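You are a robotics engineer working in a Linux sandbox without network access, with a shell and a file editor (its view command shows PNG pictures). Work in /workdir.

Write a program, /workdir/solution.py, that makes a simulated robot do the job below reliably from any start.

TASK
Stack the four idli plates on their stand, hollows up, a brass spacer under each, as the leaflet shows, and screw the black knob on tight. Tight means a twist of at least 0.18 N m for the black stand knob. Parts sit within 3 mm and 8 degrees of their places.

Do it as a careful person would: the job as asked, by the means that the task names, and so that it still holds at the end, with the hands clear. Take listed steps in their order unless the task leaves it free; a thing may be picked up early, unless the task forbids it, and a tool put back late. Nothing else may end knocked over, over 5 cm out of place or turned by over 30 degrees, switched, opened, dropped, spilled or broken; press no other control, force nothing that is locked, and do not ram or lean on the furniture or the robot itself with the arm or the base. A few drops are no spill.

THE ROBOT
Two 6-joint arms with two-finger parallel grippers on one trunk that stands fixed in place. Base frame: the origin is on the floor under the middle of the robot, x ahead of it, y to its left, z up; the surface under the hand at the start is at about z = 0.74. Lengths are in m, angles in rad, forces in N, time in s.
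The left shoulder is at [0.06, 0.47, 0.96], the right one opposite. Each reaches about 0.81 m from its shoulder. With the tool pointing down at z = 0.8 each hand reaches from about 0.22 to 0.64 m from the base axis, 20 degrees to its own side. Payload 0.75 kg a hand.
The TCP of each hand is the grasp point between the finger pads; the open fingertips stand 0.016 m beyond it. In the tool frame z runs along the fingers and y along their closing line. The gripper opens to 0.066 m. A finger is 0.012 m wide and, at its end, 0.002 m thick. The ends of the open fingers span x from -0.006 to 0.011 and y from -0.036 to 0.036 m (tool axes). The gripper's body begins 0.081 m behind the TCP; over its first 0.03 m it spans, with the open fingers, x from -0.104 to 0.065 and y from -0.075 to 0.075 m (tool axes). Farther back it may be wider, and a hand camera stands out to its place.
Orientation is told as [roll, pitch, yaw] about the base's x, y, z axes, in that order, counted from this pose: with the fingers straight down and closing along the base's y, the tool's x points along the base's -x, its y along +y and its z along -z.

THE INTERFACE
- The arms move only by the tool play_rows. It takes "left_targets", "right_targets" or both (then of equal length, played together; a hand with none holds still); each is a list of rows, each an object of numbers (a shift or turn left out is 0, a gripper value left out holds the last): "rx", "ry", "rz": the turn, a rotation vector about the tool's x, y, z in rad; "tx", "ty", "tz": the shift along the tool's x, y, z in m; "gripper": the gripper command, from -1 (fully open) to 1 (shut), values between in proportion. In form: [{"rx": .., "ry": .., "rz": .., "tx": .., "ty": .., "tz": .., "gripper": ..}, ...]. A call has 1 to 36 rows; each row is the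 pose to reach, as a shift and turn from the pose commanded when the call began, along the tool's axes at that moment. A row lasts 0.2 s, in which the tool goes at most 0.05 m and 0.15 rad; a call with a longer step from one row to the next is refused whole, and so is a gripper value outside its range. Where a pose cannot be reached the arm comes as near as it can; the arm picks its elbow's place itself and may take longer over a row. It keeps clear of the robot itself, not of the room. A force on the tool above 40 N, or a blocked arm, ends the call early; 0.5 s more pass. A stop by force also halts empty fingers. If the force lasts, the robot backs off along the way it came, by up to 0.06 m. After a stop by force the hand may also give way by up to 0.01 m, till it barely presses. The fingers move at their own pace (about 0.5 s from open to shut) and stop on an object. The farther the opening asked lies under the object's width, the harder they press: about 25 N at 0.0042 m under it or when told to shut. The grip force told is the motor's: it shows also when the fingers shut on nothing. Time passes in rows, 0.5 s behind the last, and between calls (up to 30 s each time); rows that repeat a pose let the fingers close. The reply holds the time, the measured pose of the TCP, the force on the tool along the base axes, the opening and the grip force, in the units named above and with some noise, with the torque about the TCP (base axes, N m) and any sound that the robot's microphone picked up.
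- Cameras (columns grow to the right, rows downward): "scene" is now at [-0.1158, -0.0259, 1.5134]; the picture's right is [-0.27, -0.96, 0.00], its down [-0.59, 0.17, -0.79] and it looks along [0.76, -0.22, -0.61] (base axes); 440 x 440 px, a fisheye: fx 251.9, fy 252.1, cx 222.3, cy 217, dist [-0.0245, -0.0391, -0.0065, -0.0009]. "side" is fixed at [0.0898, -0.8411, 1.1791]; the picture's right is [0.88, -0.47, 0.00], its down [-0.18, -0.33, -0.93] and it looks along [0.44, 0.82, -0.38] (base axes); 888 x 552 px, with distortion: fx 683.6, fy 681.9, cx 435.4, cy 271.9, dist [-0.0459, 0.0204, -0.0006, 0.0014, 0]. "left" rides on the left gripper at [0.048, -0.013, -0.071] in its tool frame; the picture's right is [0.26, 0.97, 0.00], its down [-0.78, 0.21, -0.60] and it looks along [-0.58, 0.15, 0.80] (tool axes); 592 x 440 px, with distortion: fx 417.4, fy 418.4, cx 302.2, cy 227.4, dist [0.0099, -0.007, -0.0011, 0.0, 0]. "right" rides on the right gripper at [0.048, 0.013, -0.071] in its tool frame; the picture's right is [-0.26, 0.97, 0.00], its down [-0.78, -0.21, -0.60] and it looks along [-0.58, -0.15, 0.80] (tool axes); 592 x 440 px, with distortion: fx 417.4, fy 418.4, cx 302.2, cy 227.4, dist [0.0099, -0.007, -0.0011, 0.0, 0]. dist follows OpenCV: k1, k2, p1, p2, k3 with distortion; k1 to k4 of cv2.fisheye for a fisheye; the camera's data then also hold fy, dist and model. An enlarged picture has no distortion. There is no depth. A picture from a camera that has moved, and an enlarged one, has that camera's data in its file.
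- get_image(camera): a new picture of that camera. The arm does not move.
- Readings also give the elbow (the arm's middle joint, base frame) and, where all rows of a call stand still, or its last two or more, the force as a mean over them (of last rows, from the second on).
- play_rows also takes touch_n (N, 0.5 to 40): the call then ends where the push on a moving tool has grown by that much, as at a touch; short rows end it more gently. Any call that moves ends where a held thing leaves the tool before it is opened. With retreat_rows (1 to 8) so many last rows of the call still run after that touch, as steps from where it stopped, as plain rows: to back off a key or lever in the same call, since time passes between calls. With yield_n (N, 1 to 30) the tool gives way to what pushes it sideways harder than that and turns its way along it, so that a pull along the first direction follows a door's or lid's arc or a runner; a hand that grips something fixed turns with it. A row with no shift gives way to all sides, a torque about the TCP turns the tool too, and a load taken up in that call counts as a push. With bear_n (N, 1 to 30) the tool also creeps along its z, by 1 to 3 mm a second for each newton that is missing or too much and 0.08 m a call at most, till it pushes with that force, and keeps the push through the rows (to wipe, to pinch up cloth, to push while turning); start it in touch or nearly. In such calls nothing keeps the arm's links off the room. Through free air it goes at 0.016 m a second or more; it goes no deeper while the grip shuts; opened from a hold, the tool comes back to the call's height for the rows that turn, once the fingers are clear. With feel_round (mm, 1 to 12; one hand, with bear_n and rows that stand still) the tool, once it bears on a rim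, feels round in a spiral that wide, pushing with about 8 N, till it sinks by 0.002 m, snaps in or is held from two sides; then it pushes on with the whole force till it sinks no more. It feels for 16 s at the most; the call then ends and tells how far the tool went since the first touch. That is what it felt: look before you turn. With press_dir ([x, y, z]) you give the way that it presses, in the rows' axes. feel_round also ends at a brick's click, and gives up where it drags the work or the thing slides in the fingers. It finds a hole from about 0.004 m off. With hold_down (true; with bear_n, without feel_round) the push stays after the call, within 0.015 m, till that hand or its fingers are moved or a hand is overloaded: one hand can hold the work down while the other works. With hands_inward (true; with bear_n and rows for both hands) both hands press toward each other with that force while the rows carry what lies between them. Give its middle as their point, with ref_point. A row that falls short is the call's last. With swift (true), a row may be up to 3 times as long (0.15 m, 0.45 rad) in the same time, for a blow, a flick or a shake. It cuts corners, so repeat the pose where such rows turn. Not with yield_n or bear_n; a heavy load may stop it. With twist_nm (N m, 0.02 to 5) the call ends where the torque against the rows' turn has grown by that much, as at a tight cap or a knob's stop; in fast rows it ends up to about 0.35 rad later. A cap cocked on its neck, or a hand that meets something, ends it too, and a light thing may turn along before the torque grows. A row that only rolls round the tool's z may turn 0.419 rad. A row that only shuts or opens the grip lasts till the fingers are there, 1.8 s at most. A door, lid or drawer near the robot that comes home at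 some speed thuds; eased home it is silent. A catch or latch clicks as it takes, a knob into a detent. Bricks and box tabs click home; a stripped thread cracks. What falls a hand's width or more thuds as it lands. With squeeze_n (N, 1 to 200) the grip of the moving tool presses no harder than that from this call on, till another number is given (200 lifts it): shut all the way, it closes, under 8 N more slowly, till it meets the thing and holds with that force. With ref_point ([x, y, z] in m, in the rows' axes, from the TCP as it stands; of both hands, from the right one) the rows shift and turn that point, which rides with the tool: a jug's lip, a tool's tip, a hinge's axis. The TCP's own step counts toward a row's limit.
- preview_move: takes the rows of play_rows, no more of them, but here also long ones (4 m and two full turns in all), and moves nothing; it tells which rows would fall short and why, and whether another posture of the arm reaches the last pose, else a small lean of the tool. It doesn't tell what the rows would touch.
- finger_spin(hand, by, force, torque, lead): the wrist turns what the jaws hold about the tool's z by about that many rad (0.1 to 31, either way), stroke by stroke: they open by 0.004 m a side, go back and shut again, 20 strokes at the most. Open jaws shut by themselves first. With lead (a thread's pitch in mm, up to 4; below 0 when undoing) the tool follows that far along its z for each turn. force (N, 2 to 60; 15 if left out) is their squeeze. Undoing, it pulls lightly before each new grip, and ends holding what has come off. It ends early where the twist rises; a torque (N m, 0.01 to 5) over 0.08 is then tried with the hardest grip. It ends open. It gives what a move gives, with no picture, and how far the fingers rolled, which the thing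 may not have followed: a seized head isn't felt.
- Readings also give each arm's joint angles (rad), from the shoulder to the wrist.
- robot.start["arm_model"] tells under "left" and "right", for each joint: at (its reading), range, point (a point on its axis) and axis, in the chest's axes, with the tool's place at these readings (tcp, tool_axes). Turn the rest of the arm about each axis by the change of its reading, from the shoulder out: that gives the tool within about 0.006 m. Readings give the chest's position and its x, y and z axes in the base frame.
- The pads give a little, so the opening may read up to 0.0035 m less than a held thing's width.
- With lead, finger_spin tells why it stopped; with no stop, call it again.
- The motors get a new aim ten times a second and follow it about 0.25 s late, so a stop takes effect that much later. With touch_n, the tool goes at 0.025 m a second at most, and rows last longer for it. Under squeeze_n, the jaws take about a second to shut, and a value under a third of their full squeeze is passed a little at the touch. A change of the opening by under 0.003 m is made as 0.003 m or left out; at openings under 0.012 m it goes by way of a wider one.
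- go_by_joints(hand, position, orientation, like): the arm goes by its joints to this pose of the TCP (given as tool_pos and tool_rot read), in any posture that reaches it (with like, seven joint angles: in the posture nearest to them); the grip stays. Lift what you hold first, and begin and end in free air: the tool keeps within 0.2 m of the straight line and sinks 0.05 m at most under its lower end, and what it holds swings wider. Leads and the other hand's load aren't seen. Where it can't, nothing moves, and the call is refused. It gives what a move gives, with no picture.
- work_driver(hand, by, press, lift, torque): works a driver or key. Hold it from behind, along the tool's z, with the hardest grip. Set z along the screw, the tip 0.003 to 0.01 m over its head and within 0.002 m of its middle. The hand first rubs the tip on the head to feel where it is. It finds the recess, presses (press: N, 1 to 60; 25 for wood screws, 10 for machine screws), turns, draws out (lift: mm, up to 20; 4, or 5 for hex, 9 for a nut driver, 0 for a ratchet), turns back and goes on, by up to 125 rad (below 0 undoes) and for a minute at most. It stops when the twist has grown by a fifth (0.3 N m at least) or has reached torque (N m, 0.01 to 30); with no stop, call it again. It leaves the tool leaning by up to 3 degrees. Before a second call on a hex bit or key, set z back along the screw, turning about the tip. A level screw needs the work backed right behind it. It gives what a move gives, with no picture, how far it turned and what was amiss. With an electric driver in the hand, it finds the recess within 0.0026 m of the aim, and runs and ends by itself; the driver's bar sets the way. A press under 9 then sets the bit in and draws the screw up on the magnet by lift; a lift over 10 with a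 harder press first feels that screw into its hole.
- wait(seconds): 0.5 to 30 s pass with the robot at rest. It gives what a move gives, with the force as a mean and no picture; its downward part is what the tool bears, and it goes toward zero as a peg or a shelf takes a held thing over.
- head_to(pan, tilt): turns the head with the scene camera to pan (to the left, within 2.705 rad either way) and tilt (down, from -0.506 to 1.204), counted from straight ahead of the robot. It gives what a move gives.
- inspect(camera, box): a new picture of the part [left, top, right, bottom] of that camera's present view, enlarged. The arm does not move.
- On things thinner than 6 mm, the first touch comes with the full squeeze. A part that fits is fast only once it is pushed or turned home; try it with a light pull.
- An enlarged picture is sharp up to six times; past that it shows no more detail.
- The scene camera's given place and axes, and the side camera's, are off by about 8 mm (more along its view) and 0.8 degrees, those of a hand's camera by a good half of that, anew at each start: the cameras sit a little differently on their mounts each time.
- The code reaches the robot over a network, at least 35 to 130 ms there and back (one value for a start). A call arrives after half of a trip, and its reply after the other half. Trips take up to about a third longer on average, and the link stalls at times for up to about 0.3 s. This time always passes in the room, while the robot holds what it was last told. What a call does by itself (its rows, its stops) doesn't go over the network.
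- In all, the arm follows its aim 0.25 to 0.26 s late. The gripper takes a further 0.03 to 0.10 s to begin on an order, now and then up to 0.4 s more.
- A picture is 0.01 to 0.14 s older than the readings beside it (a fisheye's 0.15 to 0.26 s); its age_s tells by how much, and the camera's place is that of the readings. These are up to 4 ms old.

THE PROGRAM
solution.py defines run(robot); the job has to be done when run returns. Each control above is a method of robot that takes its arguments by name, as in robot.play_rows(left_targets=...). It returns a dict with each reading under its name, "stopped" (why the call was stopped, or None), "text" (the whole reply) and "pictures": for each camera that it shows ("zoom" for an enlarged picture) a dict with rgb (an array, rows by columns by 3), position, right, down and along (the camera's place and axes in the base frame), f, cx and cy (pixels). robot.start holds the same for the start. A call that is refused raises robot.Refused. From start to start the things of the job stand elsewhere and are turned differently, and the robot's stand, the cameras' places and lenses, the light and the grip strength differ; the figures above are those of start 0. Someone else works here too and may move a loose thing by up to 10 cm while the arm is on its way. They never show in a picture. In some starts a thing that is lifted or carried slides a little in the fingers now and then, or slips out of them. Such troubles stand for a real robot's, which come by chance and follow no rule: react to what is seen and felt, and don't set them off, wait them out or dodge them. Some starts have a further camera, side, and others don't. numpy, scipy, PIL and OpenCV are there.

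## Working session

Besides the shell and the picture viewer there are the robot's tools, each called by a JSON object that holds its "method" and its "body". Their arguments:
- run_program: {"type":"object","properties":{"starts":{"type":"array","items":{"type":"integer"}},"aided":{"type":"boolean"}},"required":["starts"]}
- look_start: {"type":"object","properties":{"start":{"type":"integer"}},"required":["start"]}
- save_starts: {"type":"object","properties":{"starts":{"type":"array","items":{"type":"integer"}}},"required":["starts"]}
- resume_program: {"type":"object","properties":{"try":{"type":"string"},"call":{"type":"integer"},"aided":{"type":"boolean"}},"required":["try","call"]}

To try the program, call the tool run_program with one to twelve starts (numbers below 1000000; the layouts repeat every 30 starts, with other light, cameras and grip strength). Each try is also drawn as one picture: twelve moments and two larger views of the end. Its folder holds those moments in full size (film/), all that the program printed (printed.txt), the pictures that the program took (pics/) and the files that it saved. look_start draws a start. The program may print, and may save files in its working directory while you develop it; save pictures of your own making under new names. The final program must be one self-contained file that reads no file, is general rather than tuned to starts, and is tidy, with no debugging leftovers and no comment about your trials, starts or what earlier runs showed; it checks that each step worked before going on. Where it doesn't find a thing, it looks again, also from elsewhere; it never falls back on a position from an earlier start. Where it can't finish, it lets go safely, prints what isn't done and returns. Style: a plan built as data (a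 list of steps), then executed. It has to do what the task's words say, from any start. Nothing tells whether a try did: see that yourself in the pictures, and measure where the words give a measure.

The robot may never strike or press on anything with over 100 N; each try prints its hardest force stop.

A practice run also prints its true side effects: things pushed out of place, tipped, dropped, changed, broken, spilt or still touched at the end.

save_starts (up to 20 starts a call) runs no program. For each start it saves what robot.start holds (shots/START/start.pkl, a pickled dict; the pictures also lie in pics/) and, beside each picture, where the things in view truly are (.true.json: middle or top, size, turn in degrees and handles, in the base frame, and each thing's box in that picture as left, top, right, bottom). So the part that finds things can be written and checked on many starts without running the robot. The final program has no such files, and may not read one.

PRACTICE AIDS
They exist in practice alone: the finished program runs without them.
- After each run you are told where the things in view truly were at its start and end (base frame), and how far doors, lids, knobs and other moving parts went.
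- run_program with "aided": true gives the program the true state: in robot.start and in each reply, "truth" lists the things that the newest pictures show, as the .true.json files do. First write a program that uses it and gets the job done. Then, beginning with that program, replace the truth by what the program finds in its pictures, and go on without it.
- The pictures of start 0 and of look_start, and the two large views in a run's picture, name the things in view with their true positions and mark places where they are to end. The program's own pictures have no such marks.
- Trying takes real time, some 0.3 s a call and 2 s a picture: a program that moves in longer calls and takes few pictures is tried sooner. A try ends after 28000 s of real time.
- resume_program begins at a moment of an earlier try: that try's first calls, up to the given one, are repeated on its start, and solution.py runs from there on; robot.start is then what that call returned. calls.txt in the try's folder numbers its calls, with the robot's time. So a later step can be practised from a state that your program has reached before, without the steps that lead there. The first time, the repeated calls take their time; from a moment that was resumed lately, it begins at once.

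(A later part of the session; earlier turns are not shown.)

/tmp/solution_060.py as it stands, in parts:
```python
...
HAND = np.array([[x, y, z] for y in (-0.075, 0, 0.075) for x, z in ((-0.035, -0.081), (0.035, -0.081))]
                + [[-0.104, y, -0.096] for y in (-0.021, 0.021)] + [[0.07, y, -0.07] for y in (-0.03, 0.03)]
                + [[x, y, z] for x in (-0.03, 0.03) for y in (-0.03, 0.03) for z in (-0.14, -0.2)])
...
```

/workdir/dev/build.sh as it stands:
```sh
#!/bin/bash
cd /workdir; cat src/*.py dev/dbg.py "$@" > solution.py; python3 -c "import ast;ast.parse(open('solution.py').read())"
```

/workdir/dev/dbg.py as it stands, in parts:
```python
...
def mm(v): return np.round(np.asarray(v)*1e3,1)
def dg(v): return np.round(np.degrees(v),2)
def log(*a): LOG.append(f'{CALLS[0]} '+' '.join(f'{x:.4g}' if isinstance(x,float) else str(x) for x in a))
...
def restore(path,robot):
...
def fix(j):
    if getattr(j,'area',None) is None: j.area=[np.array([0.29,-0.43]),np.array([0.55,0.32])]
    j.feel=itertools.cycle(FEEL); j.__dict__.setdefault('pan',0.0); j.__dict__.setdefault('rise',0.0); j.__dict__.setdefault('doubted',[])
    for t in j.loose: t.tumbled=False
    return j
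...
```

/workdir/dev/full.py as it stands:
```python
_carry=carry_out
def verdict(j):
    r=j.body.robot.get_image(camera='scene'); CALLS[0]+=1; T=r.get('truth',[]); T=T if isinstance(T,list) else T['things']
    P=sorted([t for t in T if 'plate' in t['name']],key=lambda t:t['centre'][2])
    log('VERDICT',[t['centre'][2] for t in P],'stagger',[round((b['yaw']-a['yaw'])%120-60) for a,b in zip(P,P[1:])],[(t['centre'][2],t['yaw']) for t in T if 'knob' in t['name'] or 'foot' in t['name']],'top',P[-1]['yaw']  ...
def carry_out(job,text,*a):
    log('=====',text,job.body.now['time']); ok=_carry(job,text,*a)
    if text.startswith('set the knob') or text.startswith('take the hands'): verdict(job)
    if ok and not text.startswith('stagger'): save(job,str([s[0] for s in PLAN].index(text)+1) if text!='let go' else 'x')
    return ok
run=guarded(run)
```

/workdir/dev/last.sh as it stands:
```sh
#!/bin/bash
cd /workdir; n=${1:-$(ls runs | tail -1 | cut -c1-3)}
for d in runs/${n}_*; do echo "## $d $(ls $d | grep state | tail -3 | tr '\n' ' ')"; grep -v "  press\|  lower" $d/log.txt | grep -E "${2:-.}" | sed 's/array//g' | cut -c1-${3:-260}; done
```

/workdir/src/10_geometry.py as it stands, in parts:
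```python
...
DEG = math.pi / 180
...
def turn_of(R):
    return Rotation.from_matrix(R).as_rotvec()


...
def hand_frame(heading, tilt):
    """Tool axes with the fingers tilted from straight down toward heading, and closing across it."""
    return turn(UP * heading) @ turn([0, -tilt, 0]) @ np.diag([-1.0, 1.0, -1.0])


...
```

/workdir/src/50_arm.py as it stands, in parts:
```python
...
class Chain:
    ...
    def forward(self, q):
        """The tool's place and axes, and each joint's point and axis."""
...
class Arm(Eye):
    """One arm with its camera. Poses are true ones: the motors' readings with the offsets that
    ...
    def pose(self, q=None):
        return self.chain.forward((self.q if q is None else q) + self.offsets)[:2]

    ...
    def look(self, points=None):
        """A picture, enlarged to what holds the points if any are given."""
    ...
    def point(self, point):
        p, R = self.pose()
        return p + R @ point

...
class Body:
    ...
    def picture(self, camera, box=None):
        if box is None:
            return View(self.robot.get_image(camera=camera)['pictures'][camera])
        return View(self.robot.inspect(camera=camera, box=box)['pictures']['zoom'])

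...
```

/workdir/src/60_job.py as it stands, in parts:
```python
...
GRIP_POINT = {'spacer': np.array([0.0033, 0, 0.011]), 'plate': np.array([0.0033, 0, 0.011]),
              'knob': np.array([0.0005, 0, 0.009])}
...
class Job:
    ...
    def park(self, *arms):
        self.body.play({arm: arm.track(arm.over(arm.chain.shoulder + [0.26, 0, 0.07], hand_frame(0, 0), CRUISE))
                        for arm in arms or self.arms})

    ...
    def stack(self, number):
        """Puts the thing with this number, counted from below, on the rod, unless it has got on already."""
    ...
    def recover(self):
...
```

View /tmp/v.png

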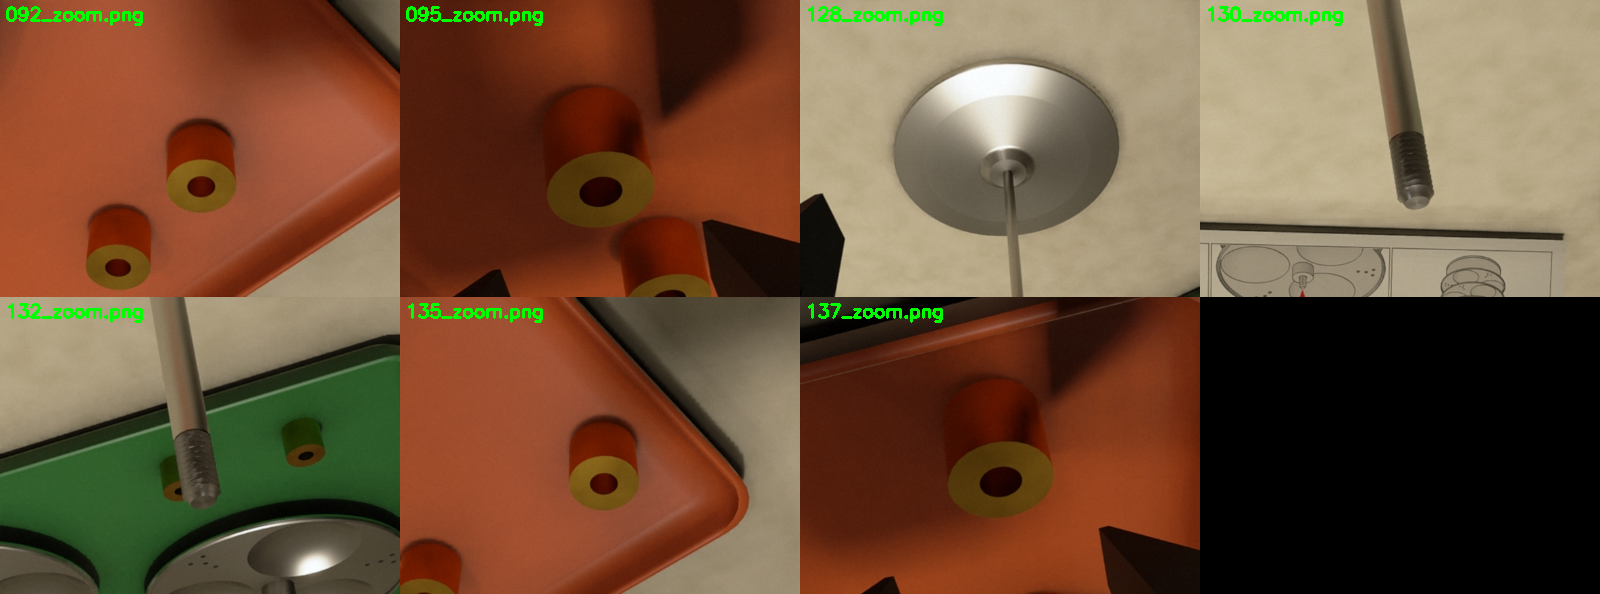

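```bash
cd /workdir; cat > dev/s5.py <<'E'
_nudge=Arm.nudge
def nudge(self,point,shift,R):
    r=_nudge(self,point,shift,R)
    if CALLS[0]>78: log('   nudge',mm(shift),'pt',mm(self.point(point)),'q',self.q.round(3),'F',self.body.now[self.side+'_force'],dg(turn_of(R@self.pose()[1].T)),self.body.now['text'][:0])
    return r
Arm.nudge=nudge
ATTEMPTS=2
PLAN=PLAN[:5]
E
dev/build.sh dev/s5.py dev/full.py
```

```text
(no output)
```

{"method": "run_program", "body": {"starts": [121], "aided": true}}

```text
start 121: the program ran to its end; ended at 106 s after 105 calls; force stops 0; side effects: none; picture: runs/061_start121/film.png
truly, at the start (base frame, m): idli stand foot middle [0.356, 0.02, 0.83], turned 163.0 degrees; brass spacer middle [0.301, 0.22, 0.751], turned -84.0 degrees; idli plate middle [0.327, 0.36, 0.755], turned -84.0 degrees; brass spacer middle [0.295, -0.225, 0.751], turned -90.0 degrees; idli plate middle [0.334, -0.362, 0.755], turned -65.0 degrees; brass spacer middle [0.361, 0.226, 0.751], turned -84.0 degrees; idli plate middle [0.507, 0.306, 0.755], turned -34.0 degrees; brass spacer middle [0.332, -0.22, 0.751], turned 58.0 degrees; idli plate middle [0.508, -0.29, 0.755], turned -15.0 degrees; black stand knob middle [0.489, -0.478, 0.754], turned -61.0 degrees; green drying tray middle [0.416, 0.327, 0.746], turned -84.0 degrees; orange drying tray middle [0.42, -0.32, 0.746], turned -90.0 degrees; idli stand leaflet middle [0.73, -0.02, 0.873], turned -90.0 degrees
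truly, at the end (base frame, m): idli stand foot middle [0.337, -0.021, 0.83], turned 162.0 degrees; brass spacer middle [0.301, 0.22, 0.751], turned -84.0 degrees; idli plate middle [0.327, 0.36, 0.755], turned -84.0 degrees; brass spacer middle [0.337, -0.021, 0.763], turned -28.0 degrees; idli plate middle [0.334, -0.362, 0.755], turned -65.0 degrees; brass spacer middle [0.361, 0.226, 0.751], turned -84.0 degrees; idli plate middle [0.507, 0.306, 0.755], turned -34.0 degrees; brass spacer middle [0.391, -0.254, 0.751], turned 59.0 degrees; idli plate middle [0.508, -0.29, 0.755], turned -15.0 degrees; black stand knob middle [0.489, -0.478, 0.754], turned -61.0 degrees; orange drying tray middle [0.42, -0.32, 0.746], turned -90.0 degrees; green drying tray middle [0.416, 0.327, 0.746], turned -84.0 degrees
Done.
```

```bash
cd /workdir; ls runs/061_start121 | grep state; dev/last.sh 061 "grip|settle|close|look|nudge" 200 | head -20; cat > dev/s6.py <<'E'
import glob
_nudge=Arm.nudge
def nudge(self,point,shift,R):
    r=_nudge(self,point,shift,R)
    log('   nudge',mm(shift),'pt',mm(self.point(point)),'q',self.q.round(3),'F',self.body.now[self.side+'_force'],dg(turn_of(R@self.pose()[1].T)))
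    return r
Arm.nudge=nudge
@guarded
def run(robot):
    j=fix(restore(glob.glob('/workdir/runs/061_start121/state_*_4.pkl')[0],robot))
    j.recover()
    try: j.stack(1)
    except Trouble as t:
        log('TROUBLE',t); log(j.body.now['text']); j.arms[1].look(); j.body.picture('scene')
        try: j.body.picture('side')
        except Exception: pass
E
dev/build.sh dev/s6.py
```

```text
state_0017_1.pkl
state_0035_2.pkl
state_0052_3.pkl
state_0068_4.pkl
state_0105_5.pkl
## runs/061_start121 state_0052_3.pkl state_0068_4.pkl state_0105_5.pkl 
77 look spacer [0.8 1.1 0. ] [ 0.   -0.03] 0.9674
77 grip 3.436 25 -50
79 close [ 0.7 -0.4  0.2] 0.9565 0.13
82    nudge [-0.9 -0.9 -2.4] pt [ 294.5 -225.   753.3] q [ 1.043  0.373  2.334 -1.089  0.428  2.08 ] F [-1.0, 0.2, 3.7] [-0.12 -0.01 -0.15] 
82 settle [-0.7 -0.2  0.4]
90    nudge [-1.2 -1.3 -3.5] pt [334.8 -22.2 923.1] q [ 1.027  0.342  1.563 -0.009  0.787 -0.003] F [-0.6, 1.5, 2.9] [-0.31 -0.11  0.12] 
91    nudge [ 0.4  0.1 -2. ] pt [336.  -22.4 920. ] q [ 1.027  0.346  1.568 -0.015  0.777 -0.007] F [0.4, 1.5, 3.1] [-0.16  0.26 -0.15] 
92    nudge [-0.5  0.2 -2. ] pt [335.  -21.4 918.3] q [ 1.027  0.346  1.576 -0.006  0.764 -0.012] F [0.5, 1.1, 3.8] [-0.61  0.12 -0.24] 
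93    nudge [ 0.2 -0.6 -2. ] pt [334.7 -21.6 916. ] q [ 1.027  0.35   1.576 -0.005  0.764 -0.008] F [-0.4, 0.5, 1.5] [-0.45 -0.12  0.  ] 
94    nudge [ 0.5 -0.4 -2. ] pt [335.8 -22.5 913.1] q [ 1.026  0.356  1.576 -0.014  0.765 -0.003] F [-1.5, -1.0, 1.0] [0.02 0.01 0.08] 
```

{"method": "resume_program", "body": {"try": "060_start121", "call": 94, "aided": true}}

```text
start 121: the program ran to its end; ended at 141 s after 58 calls; force stops 0; side effects: none; picture: runs/062_start121/film.png
truly, at the start (base frame, m): idli stand foot middle [0.356, 0.02, 0.83], turned 163.0 degrees; brass spacer middle [0.301, 0.22, 0.751], turned -84.0 degrees; idli plate middle [0.327, 0.36, 0.755], turned -84.0 degrees; brass spacer middle [0.295, -0.225, 0.751], turned -90.0 degrees; idli plate middle [0.334, -0.362, 0.755], turned -65.0 degrees; brass spacer middle [0.361, 0.226, 0.751], turned -84.0 degrees; idli plate middle [0.507, 0.306, 0.755], turned -34.0 degrees; brass spacer middle [0.332, -0.22, 0.751], turned 58.0 degrees; idli plate middle [0.508, -0.29, 0.755], turned -15.0 degrees; black stand knob middle [0.489, -0.478, 0.754], turned -61.0 degrees; green drying tray middle [0.416, 0.327, 0.746], turned -84.0 degrees; orange drying tray middle [0.42, -0.32, 0.746], turned -90.0 degrees; idli stand leaflet middle [0.73, -0.02, 0.873], turned -90.0 degrees
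truly, at the end (base frame, m): idli stand foot middle [0.334, -0.025, 0.83], turned 164.0 degrees; brass spacer middle [0.301, 0.22, 0.751], turned -84.0 degrees; idli plate middle [0.327, 0.36, 0.755], turned -84.0 degrees; brass spacer middle [0.266, -0.221, 0.751], turned -90.0 degrees; idli plate middle [0.334, -0.362, 0.755], turned -65.0 degrees; brass spacer middle [0.361, 0.226, 0.751], turned -84.0 degrees; idli plate middle [0.507, 0.306, 0.755], turned -34.0 degrees; brass spacer middle [0.332, -0.22, 0.751], turned 58.0 degrees; idli plate middle [0.508, -0.29, 0.755], turned -15.0 degrees; black stand knob middle [0.489, -0.478, 0.754], turned -61.0 degrees; orange drying tray middle [0.42, -0.32, 0.746], turned -90.0 degrees; green drying tray middle [0.416, 0.327, 0.746], turned -84.0 degrees
```

```bash
cd /workdir; dev/last.sh 062 "" 700 | cut -c1-900 | tail -42; ls runs/062_start121/pics | grep png | tail -4
```

```text
105    nudge [  2.4   0.  -13.8] pt [ 261.6 -220.   783.4] q [ 1.146  0.239  2.391 -0.942  0.485  1.943] F [0.1, -0.6, 2.4] [ 0.21 -0.12 -0.01]
106    nudge [  2.5   0.2 -13.7] pt [ 261.6 -220.   783.4] q [ 1.146  0.239  2.391 -0.942  0.485  1.943] F [-0.1, -0.5, 2.2] [ 0.22 -0.13 -0.01]
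107    nudge [  2.5   0.2 -13.7] pt [ 261.5 -220.1  783.4] q [ 1.146  0.239  2.391 -0.942  0.485  1.943] F [0.5, -0.9, 2.0] [ 0.22 -0.14 -0.01]
108    nudge [  2.5   0.2 -13.7] pt [ 261.4 -220.1  783.3] q [ 1.146  0.239  2.391 -0.942  0.485  1.943] F [0.1, -1.1, 2.5] [ 0.24 -0.14 -0.05]
109    nudge [  2.6   0.2 -13.6] pt [ 261.3 -220.1  783.2] q [ 1.146  0.239  2.392 -0.942  0.485  1.943] F [0.2, 0.2, 2.3] [ 0.26 -0.14 -0.05]
110    nudge [  2.7   0.3 -13.5] pt [ 261.2 -220.1  783.1] q [ 1.146  0.24   2.391 -0.942  0.486  1.943] F [-0.7, -0.2, 1.4] [ 0.28 -0.15 -0.05]
112    nudge [  2.7   0.3 -23. ] pt [ 261.2 -220.3  782.9] q [ 1.146  0.24   2.392 -0.942  0.485  1.943] F [0.4, 0.2, 2.1] [ 0.3  -0.17 -0.04]
113    nudge [  2.8   0.4 -22.9] pt [ 261.1 -220.3  782.9] q [ 1.146  0.24   2.392 -0.942  0.485  1.943] F [0.8, -0.5, 2.7] [ 0.3  -0.17 -0.05]
114    nudge [  2.8   0.4 -22.9] pt [ 261.1 -220.5  782.8] q [ 1.146  0.24   2.392 -0.942  0.485  1.943] F [-0.6, 0.3, 2.8] [ 0.31 -0.18 -0.05]
115    nudge [  2.9   0.5 -22.8] pt [ 261.  -220.5  782.8] q [ 1.147  0.24   2.392 -0.942  0.486  1.944] F [0.4, -0.5, 2.4] [ 0.35 -0.18 -0.04]
116    nudge [  2.9   0.6 -22.8] pt [ 261.  -220.5  782.7] q [ 1.146  0.241  2.392 -0.941  0.485  1.943] F [-0.3, -0.3, 1.5] [ 0.34 -0.21 -0.03]
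117    nudge [  3.    0.6 -22.7] pt [ 261.  -220.5  782.7] q [ 1.146  0.241  2.392 -0.941  0.485  1.943] F [-0.3, -1.4, 1.7] [ 0.34 -0.21 -0.03]
118    nudge [  3.    0.6 -22.7] pt [ 260.9 -220.6  782.6] q [ 1.146  0.241  2.392 -0.941  0.485  1.943] F [-0.6, -1.5, 1.3] [ 0.35 -0.22 -0.03]
119    nudge [  3.    0.7 -22.6] pt [ 260.9 -220.6  782.6] q [ 1.146  0.241  2.392 -0.941  0.485  1.943] F [-0.1, -0.3, 1.4] [ 0.35 -0.22 -0.03]
120    nudge [  3.    0.7 -22.6] pt [ 260.9 -220.6  782.6] q [ 1.147  0.241  2.393 -0.942  0.485  1.943] F [-0.7, -0.8, 1.7] [ 0.37 -0.2  -0.11]
121    nudge [  3.    0.6 -22.7] pt [ 260.8 -220.6  782.5] q [ 1.147  0.241  2.393 -0.942  0.485  1.943] F [-0.3, 0.2, 2.1] [ 0.38 -0.21 -0.11]
122    nudge [  3.1   0.6 -22.6] pt [ 260.8 -220.7  782.5] q [ 1.146  0.241  2.393 -0.942  0.484  1.943] F [0.4, -0.9, 1.7] [ 0.35 -0.23 -0.12]
123    nudge [  3.1   0.7 -22.6] pt [ 260.8 -220.7  782.4] q [ 1.146  0.241  2.393 -0.942  0.484  1.943] F [-0.2, -0.8, 1.8] [ 0.35 -0.24 -0.12]
123 settle [  3.9   0.9 -28.1]
123 TROUBLE the fingers do not get to the spacer
123 time: 140.9
left_tool_pos: [0.3197, 0.4658, 1.0342]
left_tool_rot: [-0.042, -0.012, 0.044]
left_force: [0.7, 0.0, 0.4]
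left_torque: [-0.03, -0.02, 0.01]
left_gripper_width: 0.0657
left_gripper_force: 0.1
left_joint angles: [-0.016, -0.332, 0.0, 2.0, 0.042, 1.461, 0.023]
left_elbow: [0.0181, 0.469, 1.263]
right_tool_pos: [0.2576, -0.2154, 0.7937]
right_tool_rot: [0.0, -0.437, 0.045]
right_force: [-0.2, -0.8, 1.8]
right_torque: [-0.05, -0.02, -0.05]
right_gripper_width: 0.0319
right_gripper_force: 0.1
right_joint angles: [1.147, 0.241, 0.0, 2.393, -0.942, 0.483, 1.943]
right_elbow: [0.113, -0.3521, 1.2371]
right hand out of reach, approached as far as the arm can: row 1 (row 1: the arm would meet the robot's body; short by 0.022 m and 0.052 rad)
right joints allow a turn about the tool's z of: [0.698, 0.0]
chest position: [-0.0, -0.0001, 0.9598]
chest axes: [[1.0, 0.0, 0.0], [0.0, 1.0, 0.0], [0.0, 0.0, 1.0]]
head pan, tilt: [0.002, 0.901]
142_zoom.png
172_right.png
173_scene.png
174_side.png
```

```bash
cd /workdir; cat > dev/s7.py <<'E'
import glob,re
@guarded
def run(robot):
    j=fix(restore(glob.glob('/workdir/runs/061_start121/state_*_4.pkl')[0],robot))
    j.park(); arm=j.arms[1]; first=True
    for tilt in (0,25,41):
      for y,z in ((0.0,0.80),(-0.05,0.755),(-0.22,0.755),(-0.22,0.80),(-0.40,0.755),(-0.55,0.755)):
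        out=[]
        for h in (-60,-30,0,30,60,90,120):
            R=hand_frame(h*DEG,tilt*DEG); xs=np.arange(0.38,0.13,-0.01)
            p0,R0=arm.chain.forward(arm.q+arm.lag)[:2]
            rows=[dict(zip(('tx','ty','tz','rx','ry','rz'),map(float,np.r_[R0.T@(np.array([x,y,z])-R@GRIP_POINT['spacer']-p0),turn_of(R0.T@R)]))) for x in xs]
            try: r=robot.preview_move(right_targets=rows)
            except robot.Refused as e: log('refused',e); continue
            if first or (h==0 and y==-0.22 and tilt==25 and z<0.76): log({k:v for k,v in r.items() if k!='pictures'}); first=False
            m=re.search(r'rows? (\d+)',r['text']); w=re.search(r'row \d+: ([^;]*);',r['text'])
            out.append((h,round(xs[int(m.group(1))-1],2) if m else None,w.group(1)[-10:] if w else None))
        log(tilt,y,z,out)
    r=robot.preview_move(right_targets=[{'tz':0.01}]); log({k:v for k,v in r.items() if k!='pictures'})
E
dev/build.sh dev/s7.py
```

```text
(no output)
```

{"method": "resume_program", "body": {"try": "060_start121", "call": 94, "aided": true}}

```text
start 121: the program ran to its end; ended at 115 s after 128 calls; force stops 0; side effects: none; picture: runs/063_start121/film.png
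truly, at the start (base frame, m): idli stand foot middle [0.356, 0.02, 0.83], turned 163.0 degrees; brass spacer middle [0.301, 0.22, 0.751], turned -84.0 degrees; idli plate middle [0.327, 0.36, 0.755], turned -84.0 degrees; brass spacer middle [0.295, -0.225, 0.751], turned -90.0 degrees; idli plate middle [0.334, -0.362, 0.755], turned -65.0 degrees; brass spacer middle [0.361, 0.226, 0.751], turned -84.0 degrees; idli plate middle [0.507, 0.306, 0.755], turned -34.0 degrees; brass spacer middle [0.332, -0.22, 0.751], turned 58.0 degrees; idli plate middle [0.508, -0.29, 0.755], turned -15.0 degrees; black stand knob middle [0.489, -0.478, 0.754], turned -61.0 degrees; green drying tray middle [0.416, 0.327, 0.746], turned -84.0 degrees; orange drying tray middle [0.42, -0.32, 0.746], turned -90.0 degrees; idli stand leaflet middle [0.73, -0.02, 0.873], turned -90.0 degrees
truly, at the end (base frame, m): idli stand foot middle [0.334, -0.025, 0.83], turned 164.0 degrees; brass spacer middle [0.301, 0.22, 0.751], turned -84.0 degrees; idli plate middle [0.327, 0.36, 0.755], turned -84.0 degrees; brass spacer middle [0.266, -0.221, 0.751], turned -90.0 degrees; idli plate middle [0.334, -0.362, 0.755], turned -65.0 degrees; brass spacer middle [0.361, 0.226, 0.751], turned -84.0 degrees; idli plate middle [0.507, 0.306, 0.755], turned -34.0 degrees; brass spacer middle [0.332, -0.22, 0.751], turned 58.0 degrees; idli plate middle [0.508, -0.29, 0.755], turned -15.0 degrees; black stand knob middle [0.489, -0.478, 0.754], turned -61.0 degrees; green drying tray middle [0.416, 0.327, 0.746], turned -84.0 degrees; orange drying tray middle [0.42, -0.32, 0.746], turned -90.0 degrees; yellow napkin middle [0.611, -0.61, 0.746], its own corners [[0.536, -0.608, 0.741],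 [0.434, -0.704, 0.742], [0.621, -0.548, 0.742], [0.805, -0.543, 0.749]], 54% lying open
```

```bash
cd /workdir; cut -c1-1100 runs/063_start121/log.txt
```

```text
69 {'stopped': None, 'text': "right hand would fall short: row 19, 20, 21, 22, 23, 24, 25 (row 19: the arm would meet the robot's body; short by 0.006 m and 0.0 rad; no clear posture reaches the last pose from here)", 'right hand would fall short': "row 19, 20, 21, 22, 23, 24, 25 (row 19: the arm would meet the robot's body; short by 0.006 m and 0.0 rad; no clear posture reaches the last pose from here)", 'truth': [{'name': 'idli stand foot', 'centre': [0.334, -0.025, 0.83], 'size': [0.136, 0.136, 0.18], 'yaw': 164.0, 'tilt': 0, 'foot_top_z': [0.74, 0.92]}, {'name': 'brass spacer', 'centre': [0.301, 0.22, 0.751], 'size': [0.018, 0.018, 0.015], 'yaw': -84.0, 'tilt': 0, 'foot_top_z': [0.744, 0.759]}, {'name': 'idli plate', 'centre': [0.327, 0.36, 0.755], 'size': [0.162, 0.162, 0.023], 'yaw': -84.0, 'tilt': 0, 'foot_top_z': [0.744, 0.767]}, {'name': 'brass spacer', 'centre': [0.266, -0.221, 0.751], 'size': [0.018, 0.018, 0.015], 'yaw': -90.0, 'tilt': 0, 'foot_top_z': [0.744, 0.759]}, {'name': 'idli plate', 'centre': [0.334, -0.362, 0.755], 'size': [0.162, 0.162, 0.023], 'yaw': -65.0, 't
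69 0 0 0.8 [(-60, 0.2, "bot's body"), (-30, 0.19, "bot's body"), (0, 0.18, "bot's body"), (30, 0.19, "bot's body"), (60, 0.2, "bot's body"), (90, 0.2, "bot's body"), (120, 0.2, "bot's body")]
69 0 -0.05 0.755 [(-60, 0.21, "bot's body"), (-30, 0.21, "bot's body"), (0, 0.22, "bot's body"), (30, 0.22, "bot's body"), (60, 0.21, "bot's body"), (90, 0.2, "bot's body"), (120, 0.21, "bot's body")]
69 0 -0.22 0.755 [(-60, 0.21, "bot's body"), (-30, 0.2, "bot's body"), (0, 0.22, "bot's body"), (30, 0.2, "bot's body"), (60, 0.21, "bot's body"), (90, 0.2, "bot's body"), (120, 0.21, "bot's body")]
69 0 -0.22 0.8 [(-60, 0.2, "bot's body"), (-30, 0.19, "bot's body"), (0, 0.18, "bot's body"), (30, 0.19, "bot's body"), (60, 0.2, "bot's body"), (90, 0.19, "bot's body"), (120, 0.2, "bot's body")]
69 0 -0.4 0.755 [(-60, 0.23, "bot's body"), (-30, 0.21, "bot's body"), (0, 0.2, "bot's body"), (30, 0.21, "bot's body"), (60, 0.21, "bot's body"), (90, 0.23, "bot's body"), (120, 0.23, "bot's body")]
69 0 -0.55 0.755 [(-60, 0.21, "bot's body"), (-30, 0.21, "bot's body"), (0, 0.21, "bot's body"), (30, 0.21, "bot's body"), (60, 0.22, "bot's body"), (90, 0.23, "bot's body"), (120, 0.23, "bot's body")]
69 25 0 0.8 [(-60, 0.38, ' shoulder)'), (-30, 0.21, "bot's body"), (0, 0.2, "bot's body"), (30, 0.21, "bot's body"), (60, 0.21, "bot's body"), (90, 0.2, "bot's body"), (120, 0.19, "bot's body")]
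69 25 -0.05 0.755 [(-60, 0.26, "bot's body"), (-30, 0.25, "bot's body"), (0, 0.26, "bot's body"), (30, 0.26, "bot's body"), (60, 0.26, "bot's body"), (90, 0.24, "bot's body"), (120, 0.22, "bot's body")]
69 {'stopped': None, 'text': "right hand would fall short: row 13, 14, 15, 16, 17, 18, 19, 20, 21, 22, 23, 24, 25 (row 13: the arm would meet the robot's body; short by 0.009 m and 0.0 rad; no clear posture reaches the last pose from here)", 'right hand would fall short': "row 13, 14, 15, 16, 17, 18, 19, 20, 21, 22, 23, 24, 25 (row 13: the arm would meet the robot's body; short by 0.009 m and 0.0 rad; no clear posture reaches the last pose from here)", 'truth': [{'name': 'idli stand foot', 'centre': [0.334, -0.025, 0.83], 'size': [0.136, 0.136, 0.18], 'yaw': 164.0, 'tilt': 0, 'foot_top_z': [0.74, 0.92]}, {'name': 'brass spacer', 'centre': [0.301, 0.22, 0.751], 'size': [0.018, 0.018, 0.015], 'yaw': -84.0, 'tilt': 0, 'foot_top_z': [0.744, 0.759]}, {'name': 'idli plate', 'centre': [0.327, 0.36, 0.755], 'size': [0.162, 0.162, 0.023], 'yaw': -84.0, 'tilt': 0, 'foot_top_z': [0.744, 0.767]}, {'name': 'brass spacer', 'centre': [0.266, -0.221, 0.751], 'size': [0.018, 0.018, 0.015], 'yaw': -90.0, 'tilt': 0, 'foot_top_z': [0.744, 0.759]}, {'name': 'idli plate', 'centre': [0.334, -0.362, 0.755],
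69 25 -0.22 0.755 [(-60, 0.26, "bot's body"), (-30, 0.25, "bot's body"), (0, 0.26, "bot's body"), (30, 0.26, "bot's body"), (60, 0.26, "bot's body"), (90, 0.24, "bot's body"), (120, 0.21, "bot's body")]
69 25 -0.22 0.8 [(-60, 0.21, "bot's body"), (-30, 0.21, "bot's body"), (0, 0.2, "bot's body"), (30, 0.21, "bot's body"), (60, 0.21, "bot's body"), (90, 0.2, "bot's body"), (120, 0.19, "bot's body")]
69 25 -0.4 0.755 [(-60, 0.26, "bot's body"), (-30, 0.25, "bot's body"), (0, 0.38, 'is posture'), (30, 0.26, "bot's body"), (60, 0.26, "bot's body"), (90, 0.24, "bot's body"), (120, 0.21, "bot's body")]
69 25 -0.55 0.755 [(-60, 0.25, "bot's body"), (-30, 0.25, "bot's body"), (0, 0.26, "bot's body"), (30, 0.26, "bot's body"), (60, 0.25, "bot's body"), (90, 0.24, "bot's body"), (120, 0.2, "bot's body")]
69 41 0 0.8 [(-60, 0.38, ' shoulder)'), (-30, 0.26, "bot's body"), (0, 0.27, "bot's body"), (30, 0.27, "bot's body"), (60, 0.33, 'is posture'), (90, 0.2, "bot's body"), (120, 0.19, "bot's body")]
69 41 -0.05 0.755 [(-60, 0.38, ' shoulder)'), (-30, 0.27, "bot's body"), (0, 0.27, "bot's body"), (30, 0.27, "bot's body"), (60, 0.31, ' shoulder)'), (90, 0.24, "bot's body"), (120, 0.21, "bot's body")]
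69 41 -0.22 0.755 [(-60, 0.27, "bot's body"), (-30, 0.27, "bot's body"), (0, 0.27, "bot's body"), (30, 0.38, 'is posture'), (60, 0.28, ' shoulder)'), (90, 0.24, "bot's body"), (120, 0.21, "bot's body")]
69 41 -0.22 0.8 [(-60, 0.23, "bot's body"), (-30, 0.26, "bot's body"), (0, 0.28, "bot's body"), (30, 0.38, 'is posture'), (60, 0.24, "bot's body"), (90, 0.2, "bot's body"), (120, 0.19, "bot's body")]
69 41 -0.4 0.755 [(-60, 0.27, "bot's body"), (-30, 0.28, ' shoulder)'), (0, 0.38, 'is posture'), (30, 0.36, ' shoulder)'), (60, 0.29, ' shoulder)'), (90, 0.24, "bot's body"), (120, 0.21, "bot's body")]
69 41 -0.55 0.755 [(-60, 0.29, ' shoulder)'), (-30, 0.36, ' shoulder)'), (0, 0.38, 'is posture'), (30, 0.27, ' shoulder)'), (60, 0.27, "bot's body"), (90, 0.24, "bot's body"), (120, 0.19, "bot's body")]
69 {'stopped': None, 'text': 'every row is in reach', 'every row is in reach': '', 'truth': [{'name': 'idli stand foot', 'centre': [0.334, -0.025, 0.83], 'size': [0.136, 0.136, 0.18], 'yaw': 164.0, 'tilt': 0, 'foot_top_z': [0.74, 0.92]}, {'name': 'brass spacer', 'centre': [0.301, 0.22, 0.751], 'size': [0.018, 0.018, 0.015], 'yaw': -84.0, 'tilt': 0, 'foot_top_z': [0.744, 0.759]}, {'name': 'idli plate', 'centre': [0.327, 0.36, 0.755], 'size': [0.162, 0.162, 0.023], 'yaw': -84.0, 'tilt': 0, 'foot_top_z': [0.744, 0.767]}, {'name': 'brass spacer', 'centre': [0.266, -0.221, 0.751], 'size': [0.018, 0.018, 0.015], 'yaw': -90.0, 'tilt': 0, 'foot_top_z': [0.744, 0.759]}, {'name': 'idli plate', 'centre': [0.334, -0.362, 0.755], 'size': [0.162, 0.162, 0.023], 'yaw': -65.0, 'tilt': 0, 'foot_top_z': [0.744, 0.767]}, {'name': 'brass spacer', 'centre': [0.361, 0.226, 0.751], 'size': [0.018, 0.018, 0.015], 'yaw': -84.0, 'tilt': 0, 'foot_top_z': [0.744, 0.759]}, {'name': 'idli plate', 'centre': [0.507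, 0.306, 0.755], 'size': [0.162, 0.162, 0.023], 'yaw': -34.0, 'tilt': 0, 'foot_top_z': [0.744, 0.767]}
```

```bash
cd /workdir; cat > /tmp/fit.py <<'E'
import sys,re,ast; sys.path.insert(0,'/tmp')
from solution_060 import *
D=[]
for l in open('/workdir/runs/063_start121/log.txt'):
    m=re.match(r'\d+ (\d+) (\S+) (\S+) (\[.*)',l)
    if m:
        for h,x,w in ast.literal_eval(m.group(4)):
            if w=="bot's body": D.append((int(m.group(1)),float(m.group(2)),float(m.group(3)),h,x))
def limit(t,z,h,P,X0,Z0):
    R=hand_frame(h*DEG,t*DEG); p=np.array([0,0,z])-R@GRIP_POINT['spacer']
    Q=p+P@R.T; Q=Q[Q[:,2]<Z0]
    return X0-Q[:,0].min() if len(Q) else 0
P=np.vstack([HAND,[[0,0,0]]])
for X0 in (0.18,0.19,0.2,0.21):
  for Z0 in (0.82,0.83,0.84,0.85):
    e=np.array([limit(t,z,h,P,X0,Z0)-(x+0.01) for t,y,z,h,x in D]); k=np.array([x>=0.23 for *_,x in D])
    print(X0,Z0,'all',np.round([e.min(),e.max()],3),'relevant',np.round([e[k].min(),np.median(e[k]),e[k].max()],3))
for t,y,z,h,x in D:
    if y==-0.22: print(t,z,h,x,round(limit(t,z,h,P,0.2,0.84),3),end=' | ')
E
python3 /tmp/fit.py
```

```text
0.18 0.82 all [-0.062  0.018] relevant [-0.062  0.005  0.018]
0.18 0.83 all [-0.062  0.019] relevant [-0.062  0.007  0.019]
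0.18 0.84 all [-0.058  0.043] relevant [-0.058  0.007  0.019]
0.18 0.85 all [-0.032  0.065] relevant [-0.007  0.009  0.047]
0.19 0.82 all [-0.052  0.028] relevant [-0.052  0.015  0.028]
0.19 0.83 all [-0.052  0.029] relevant [-0.052  0.017  0.029]
0.19 0.84 all [-0.048  0.053] relevant [-0.048  0.017  0.029]
0.19 0.85 all [-0.022  0.075] relevant [0.003 0.019 0.057]
0.2 0.82 all [-0.042  0.038] relevant [-0.042  0.025  0.038]
0.2 0.83 all [-0.042  0.039] relevant [-0.042  0.027  0.039]
0.2 0.84 all [-0.038  0.063] relevant [-0.038  0.027  0.039]
0.2 0.85 all [-0.012  0.085] relevant [0.013 0.029 0.067]
0.21 0.82 all [-0.032  0.048] relevant [-0.032  0.035  0.048]
0.21 0.83 all [-0.032  0.049] relevant [-0.032  0.037  0.049]
0.21 0.84 all [-0.028  0.073] relevant [-0.028  0.037  0.049]
0.21 0.85 all [-0.002  0.095] relevant [0.023 0.039 0.077]
0 0.755 -60 0.21 0.259 | 0 0.755 -30 0.2 0.273 | 0 0.755 0 0.22 0.267 | 0 0.755 30 0.2 0.273 | 0 0.755 60 0.21 0.259 | 0 0.755 90 0.2 0.23 | 0 0.755 120 0.21 0.202 | 0 0.8 -60 0.2 0.198 | 0 0.8 -30 0.19 0.197 | 0 0.8 0 0.18 0.197 | 0 0.8 30 0.19 0.197 | 0 0.8 60 0.2 0.198 | 0 0.8 90 0.19 0.2 | 0 0.8 120 0.2 0.202 | 25 0.755 -60 0.26 0.299 | 25 0.755 -30 0.25 0.297 | 25 0.755 0 0.26 0.295 | 25 0.755 30 0.26 0.297 | 25 0.755 60 0.26 0.299 | 25 0.755 90 0.24 0.275 | 25 0.755 120 0.21 0.231 | 25 0.8 -60 0.21 0.201 | 25 0.8 -30 0.21 0.201 | 25 0.8 0 0.2 0.202 | 25 0.8 30 0.21 0.201 | 25 0.8 60 0.21 0.201 | 25 0.8 90 0.2 0.2 | 25 0.8 120 0.19 0.199 | 41 0.755 -60 0.27 0.307 | 41 0.755 -30 0.27 0.31 | 41 0.755 0 0.27 0.303 | 41 0.755 90 0.24 0.275 | 41 0.755 120 0.21 0.223 | 41 0.8 -60 0.23 0.278 | 41 0.8 -30 0.26 0.305 | 41 0.8 0 0.28 0.303 | 41 0.8 60 0.24 0.278 | 41 0.8 90 0.2 0.23 | 41 0.8 120 0.19 0.198 | 
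```

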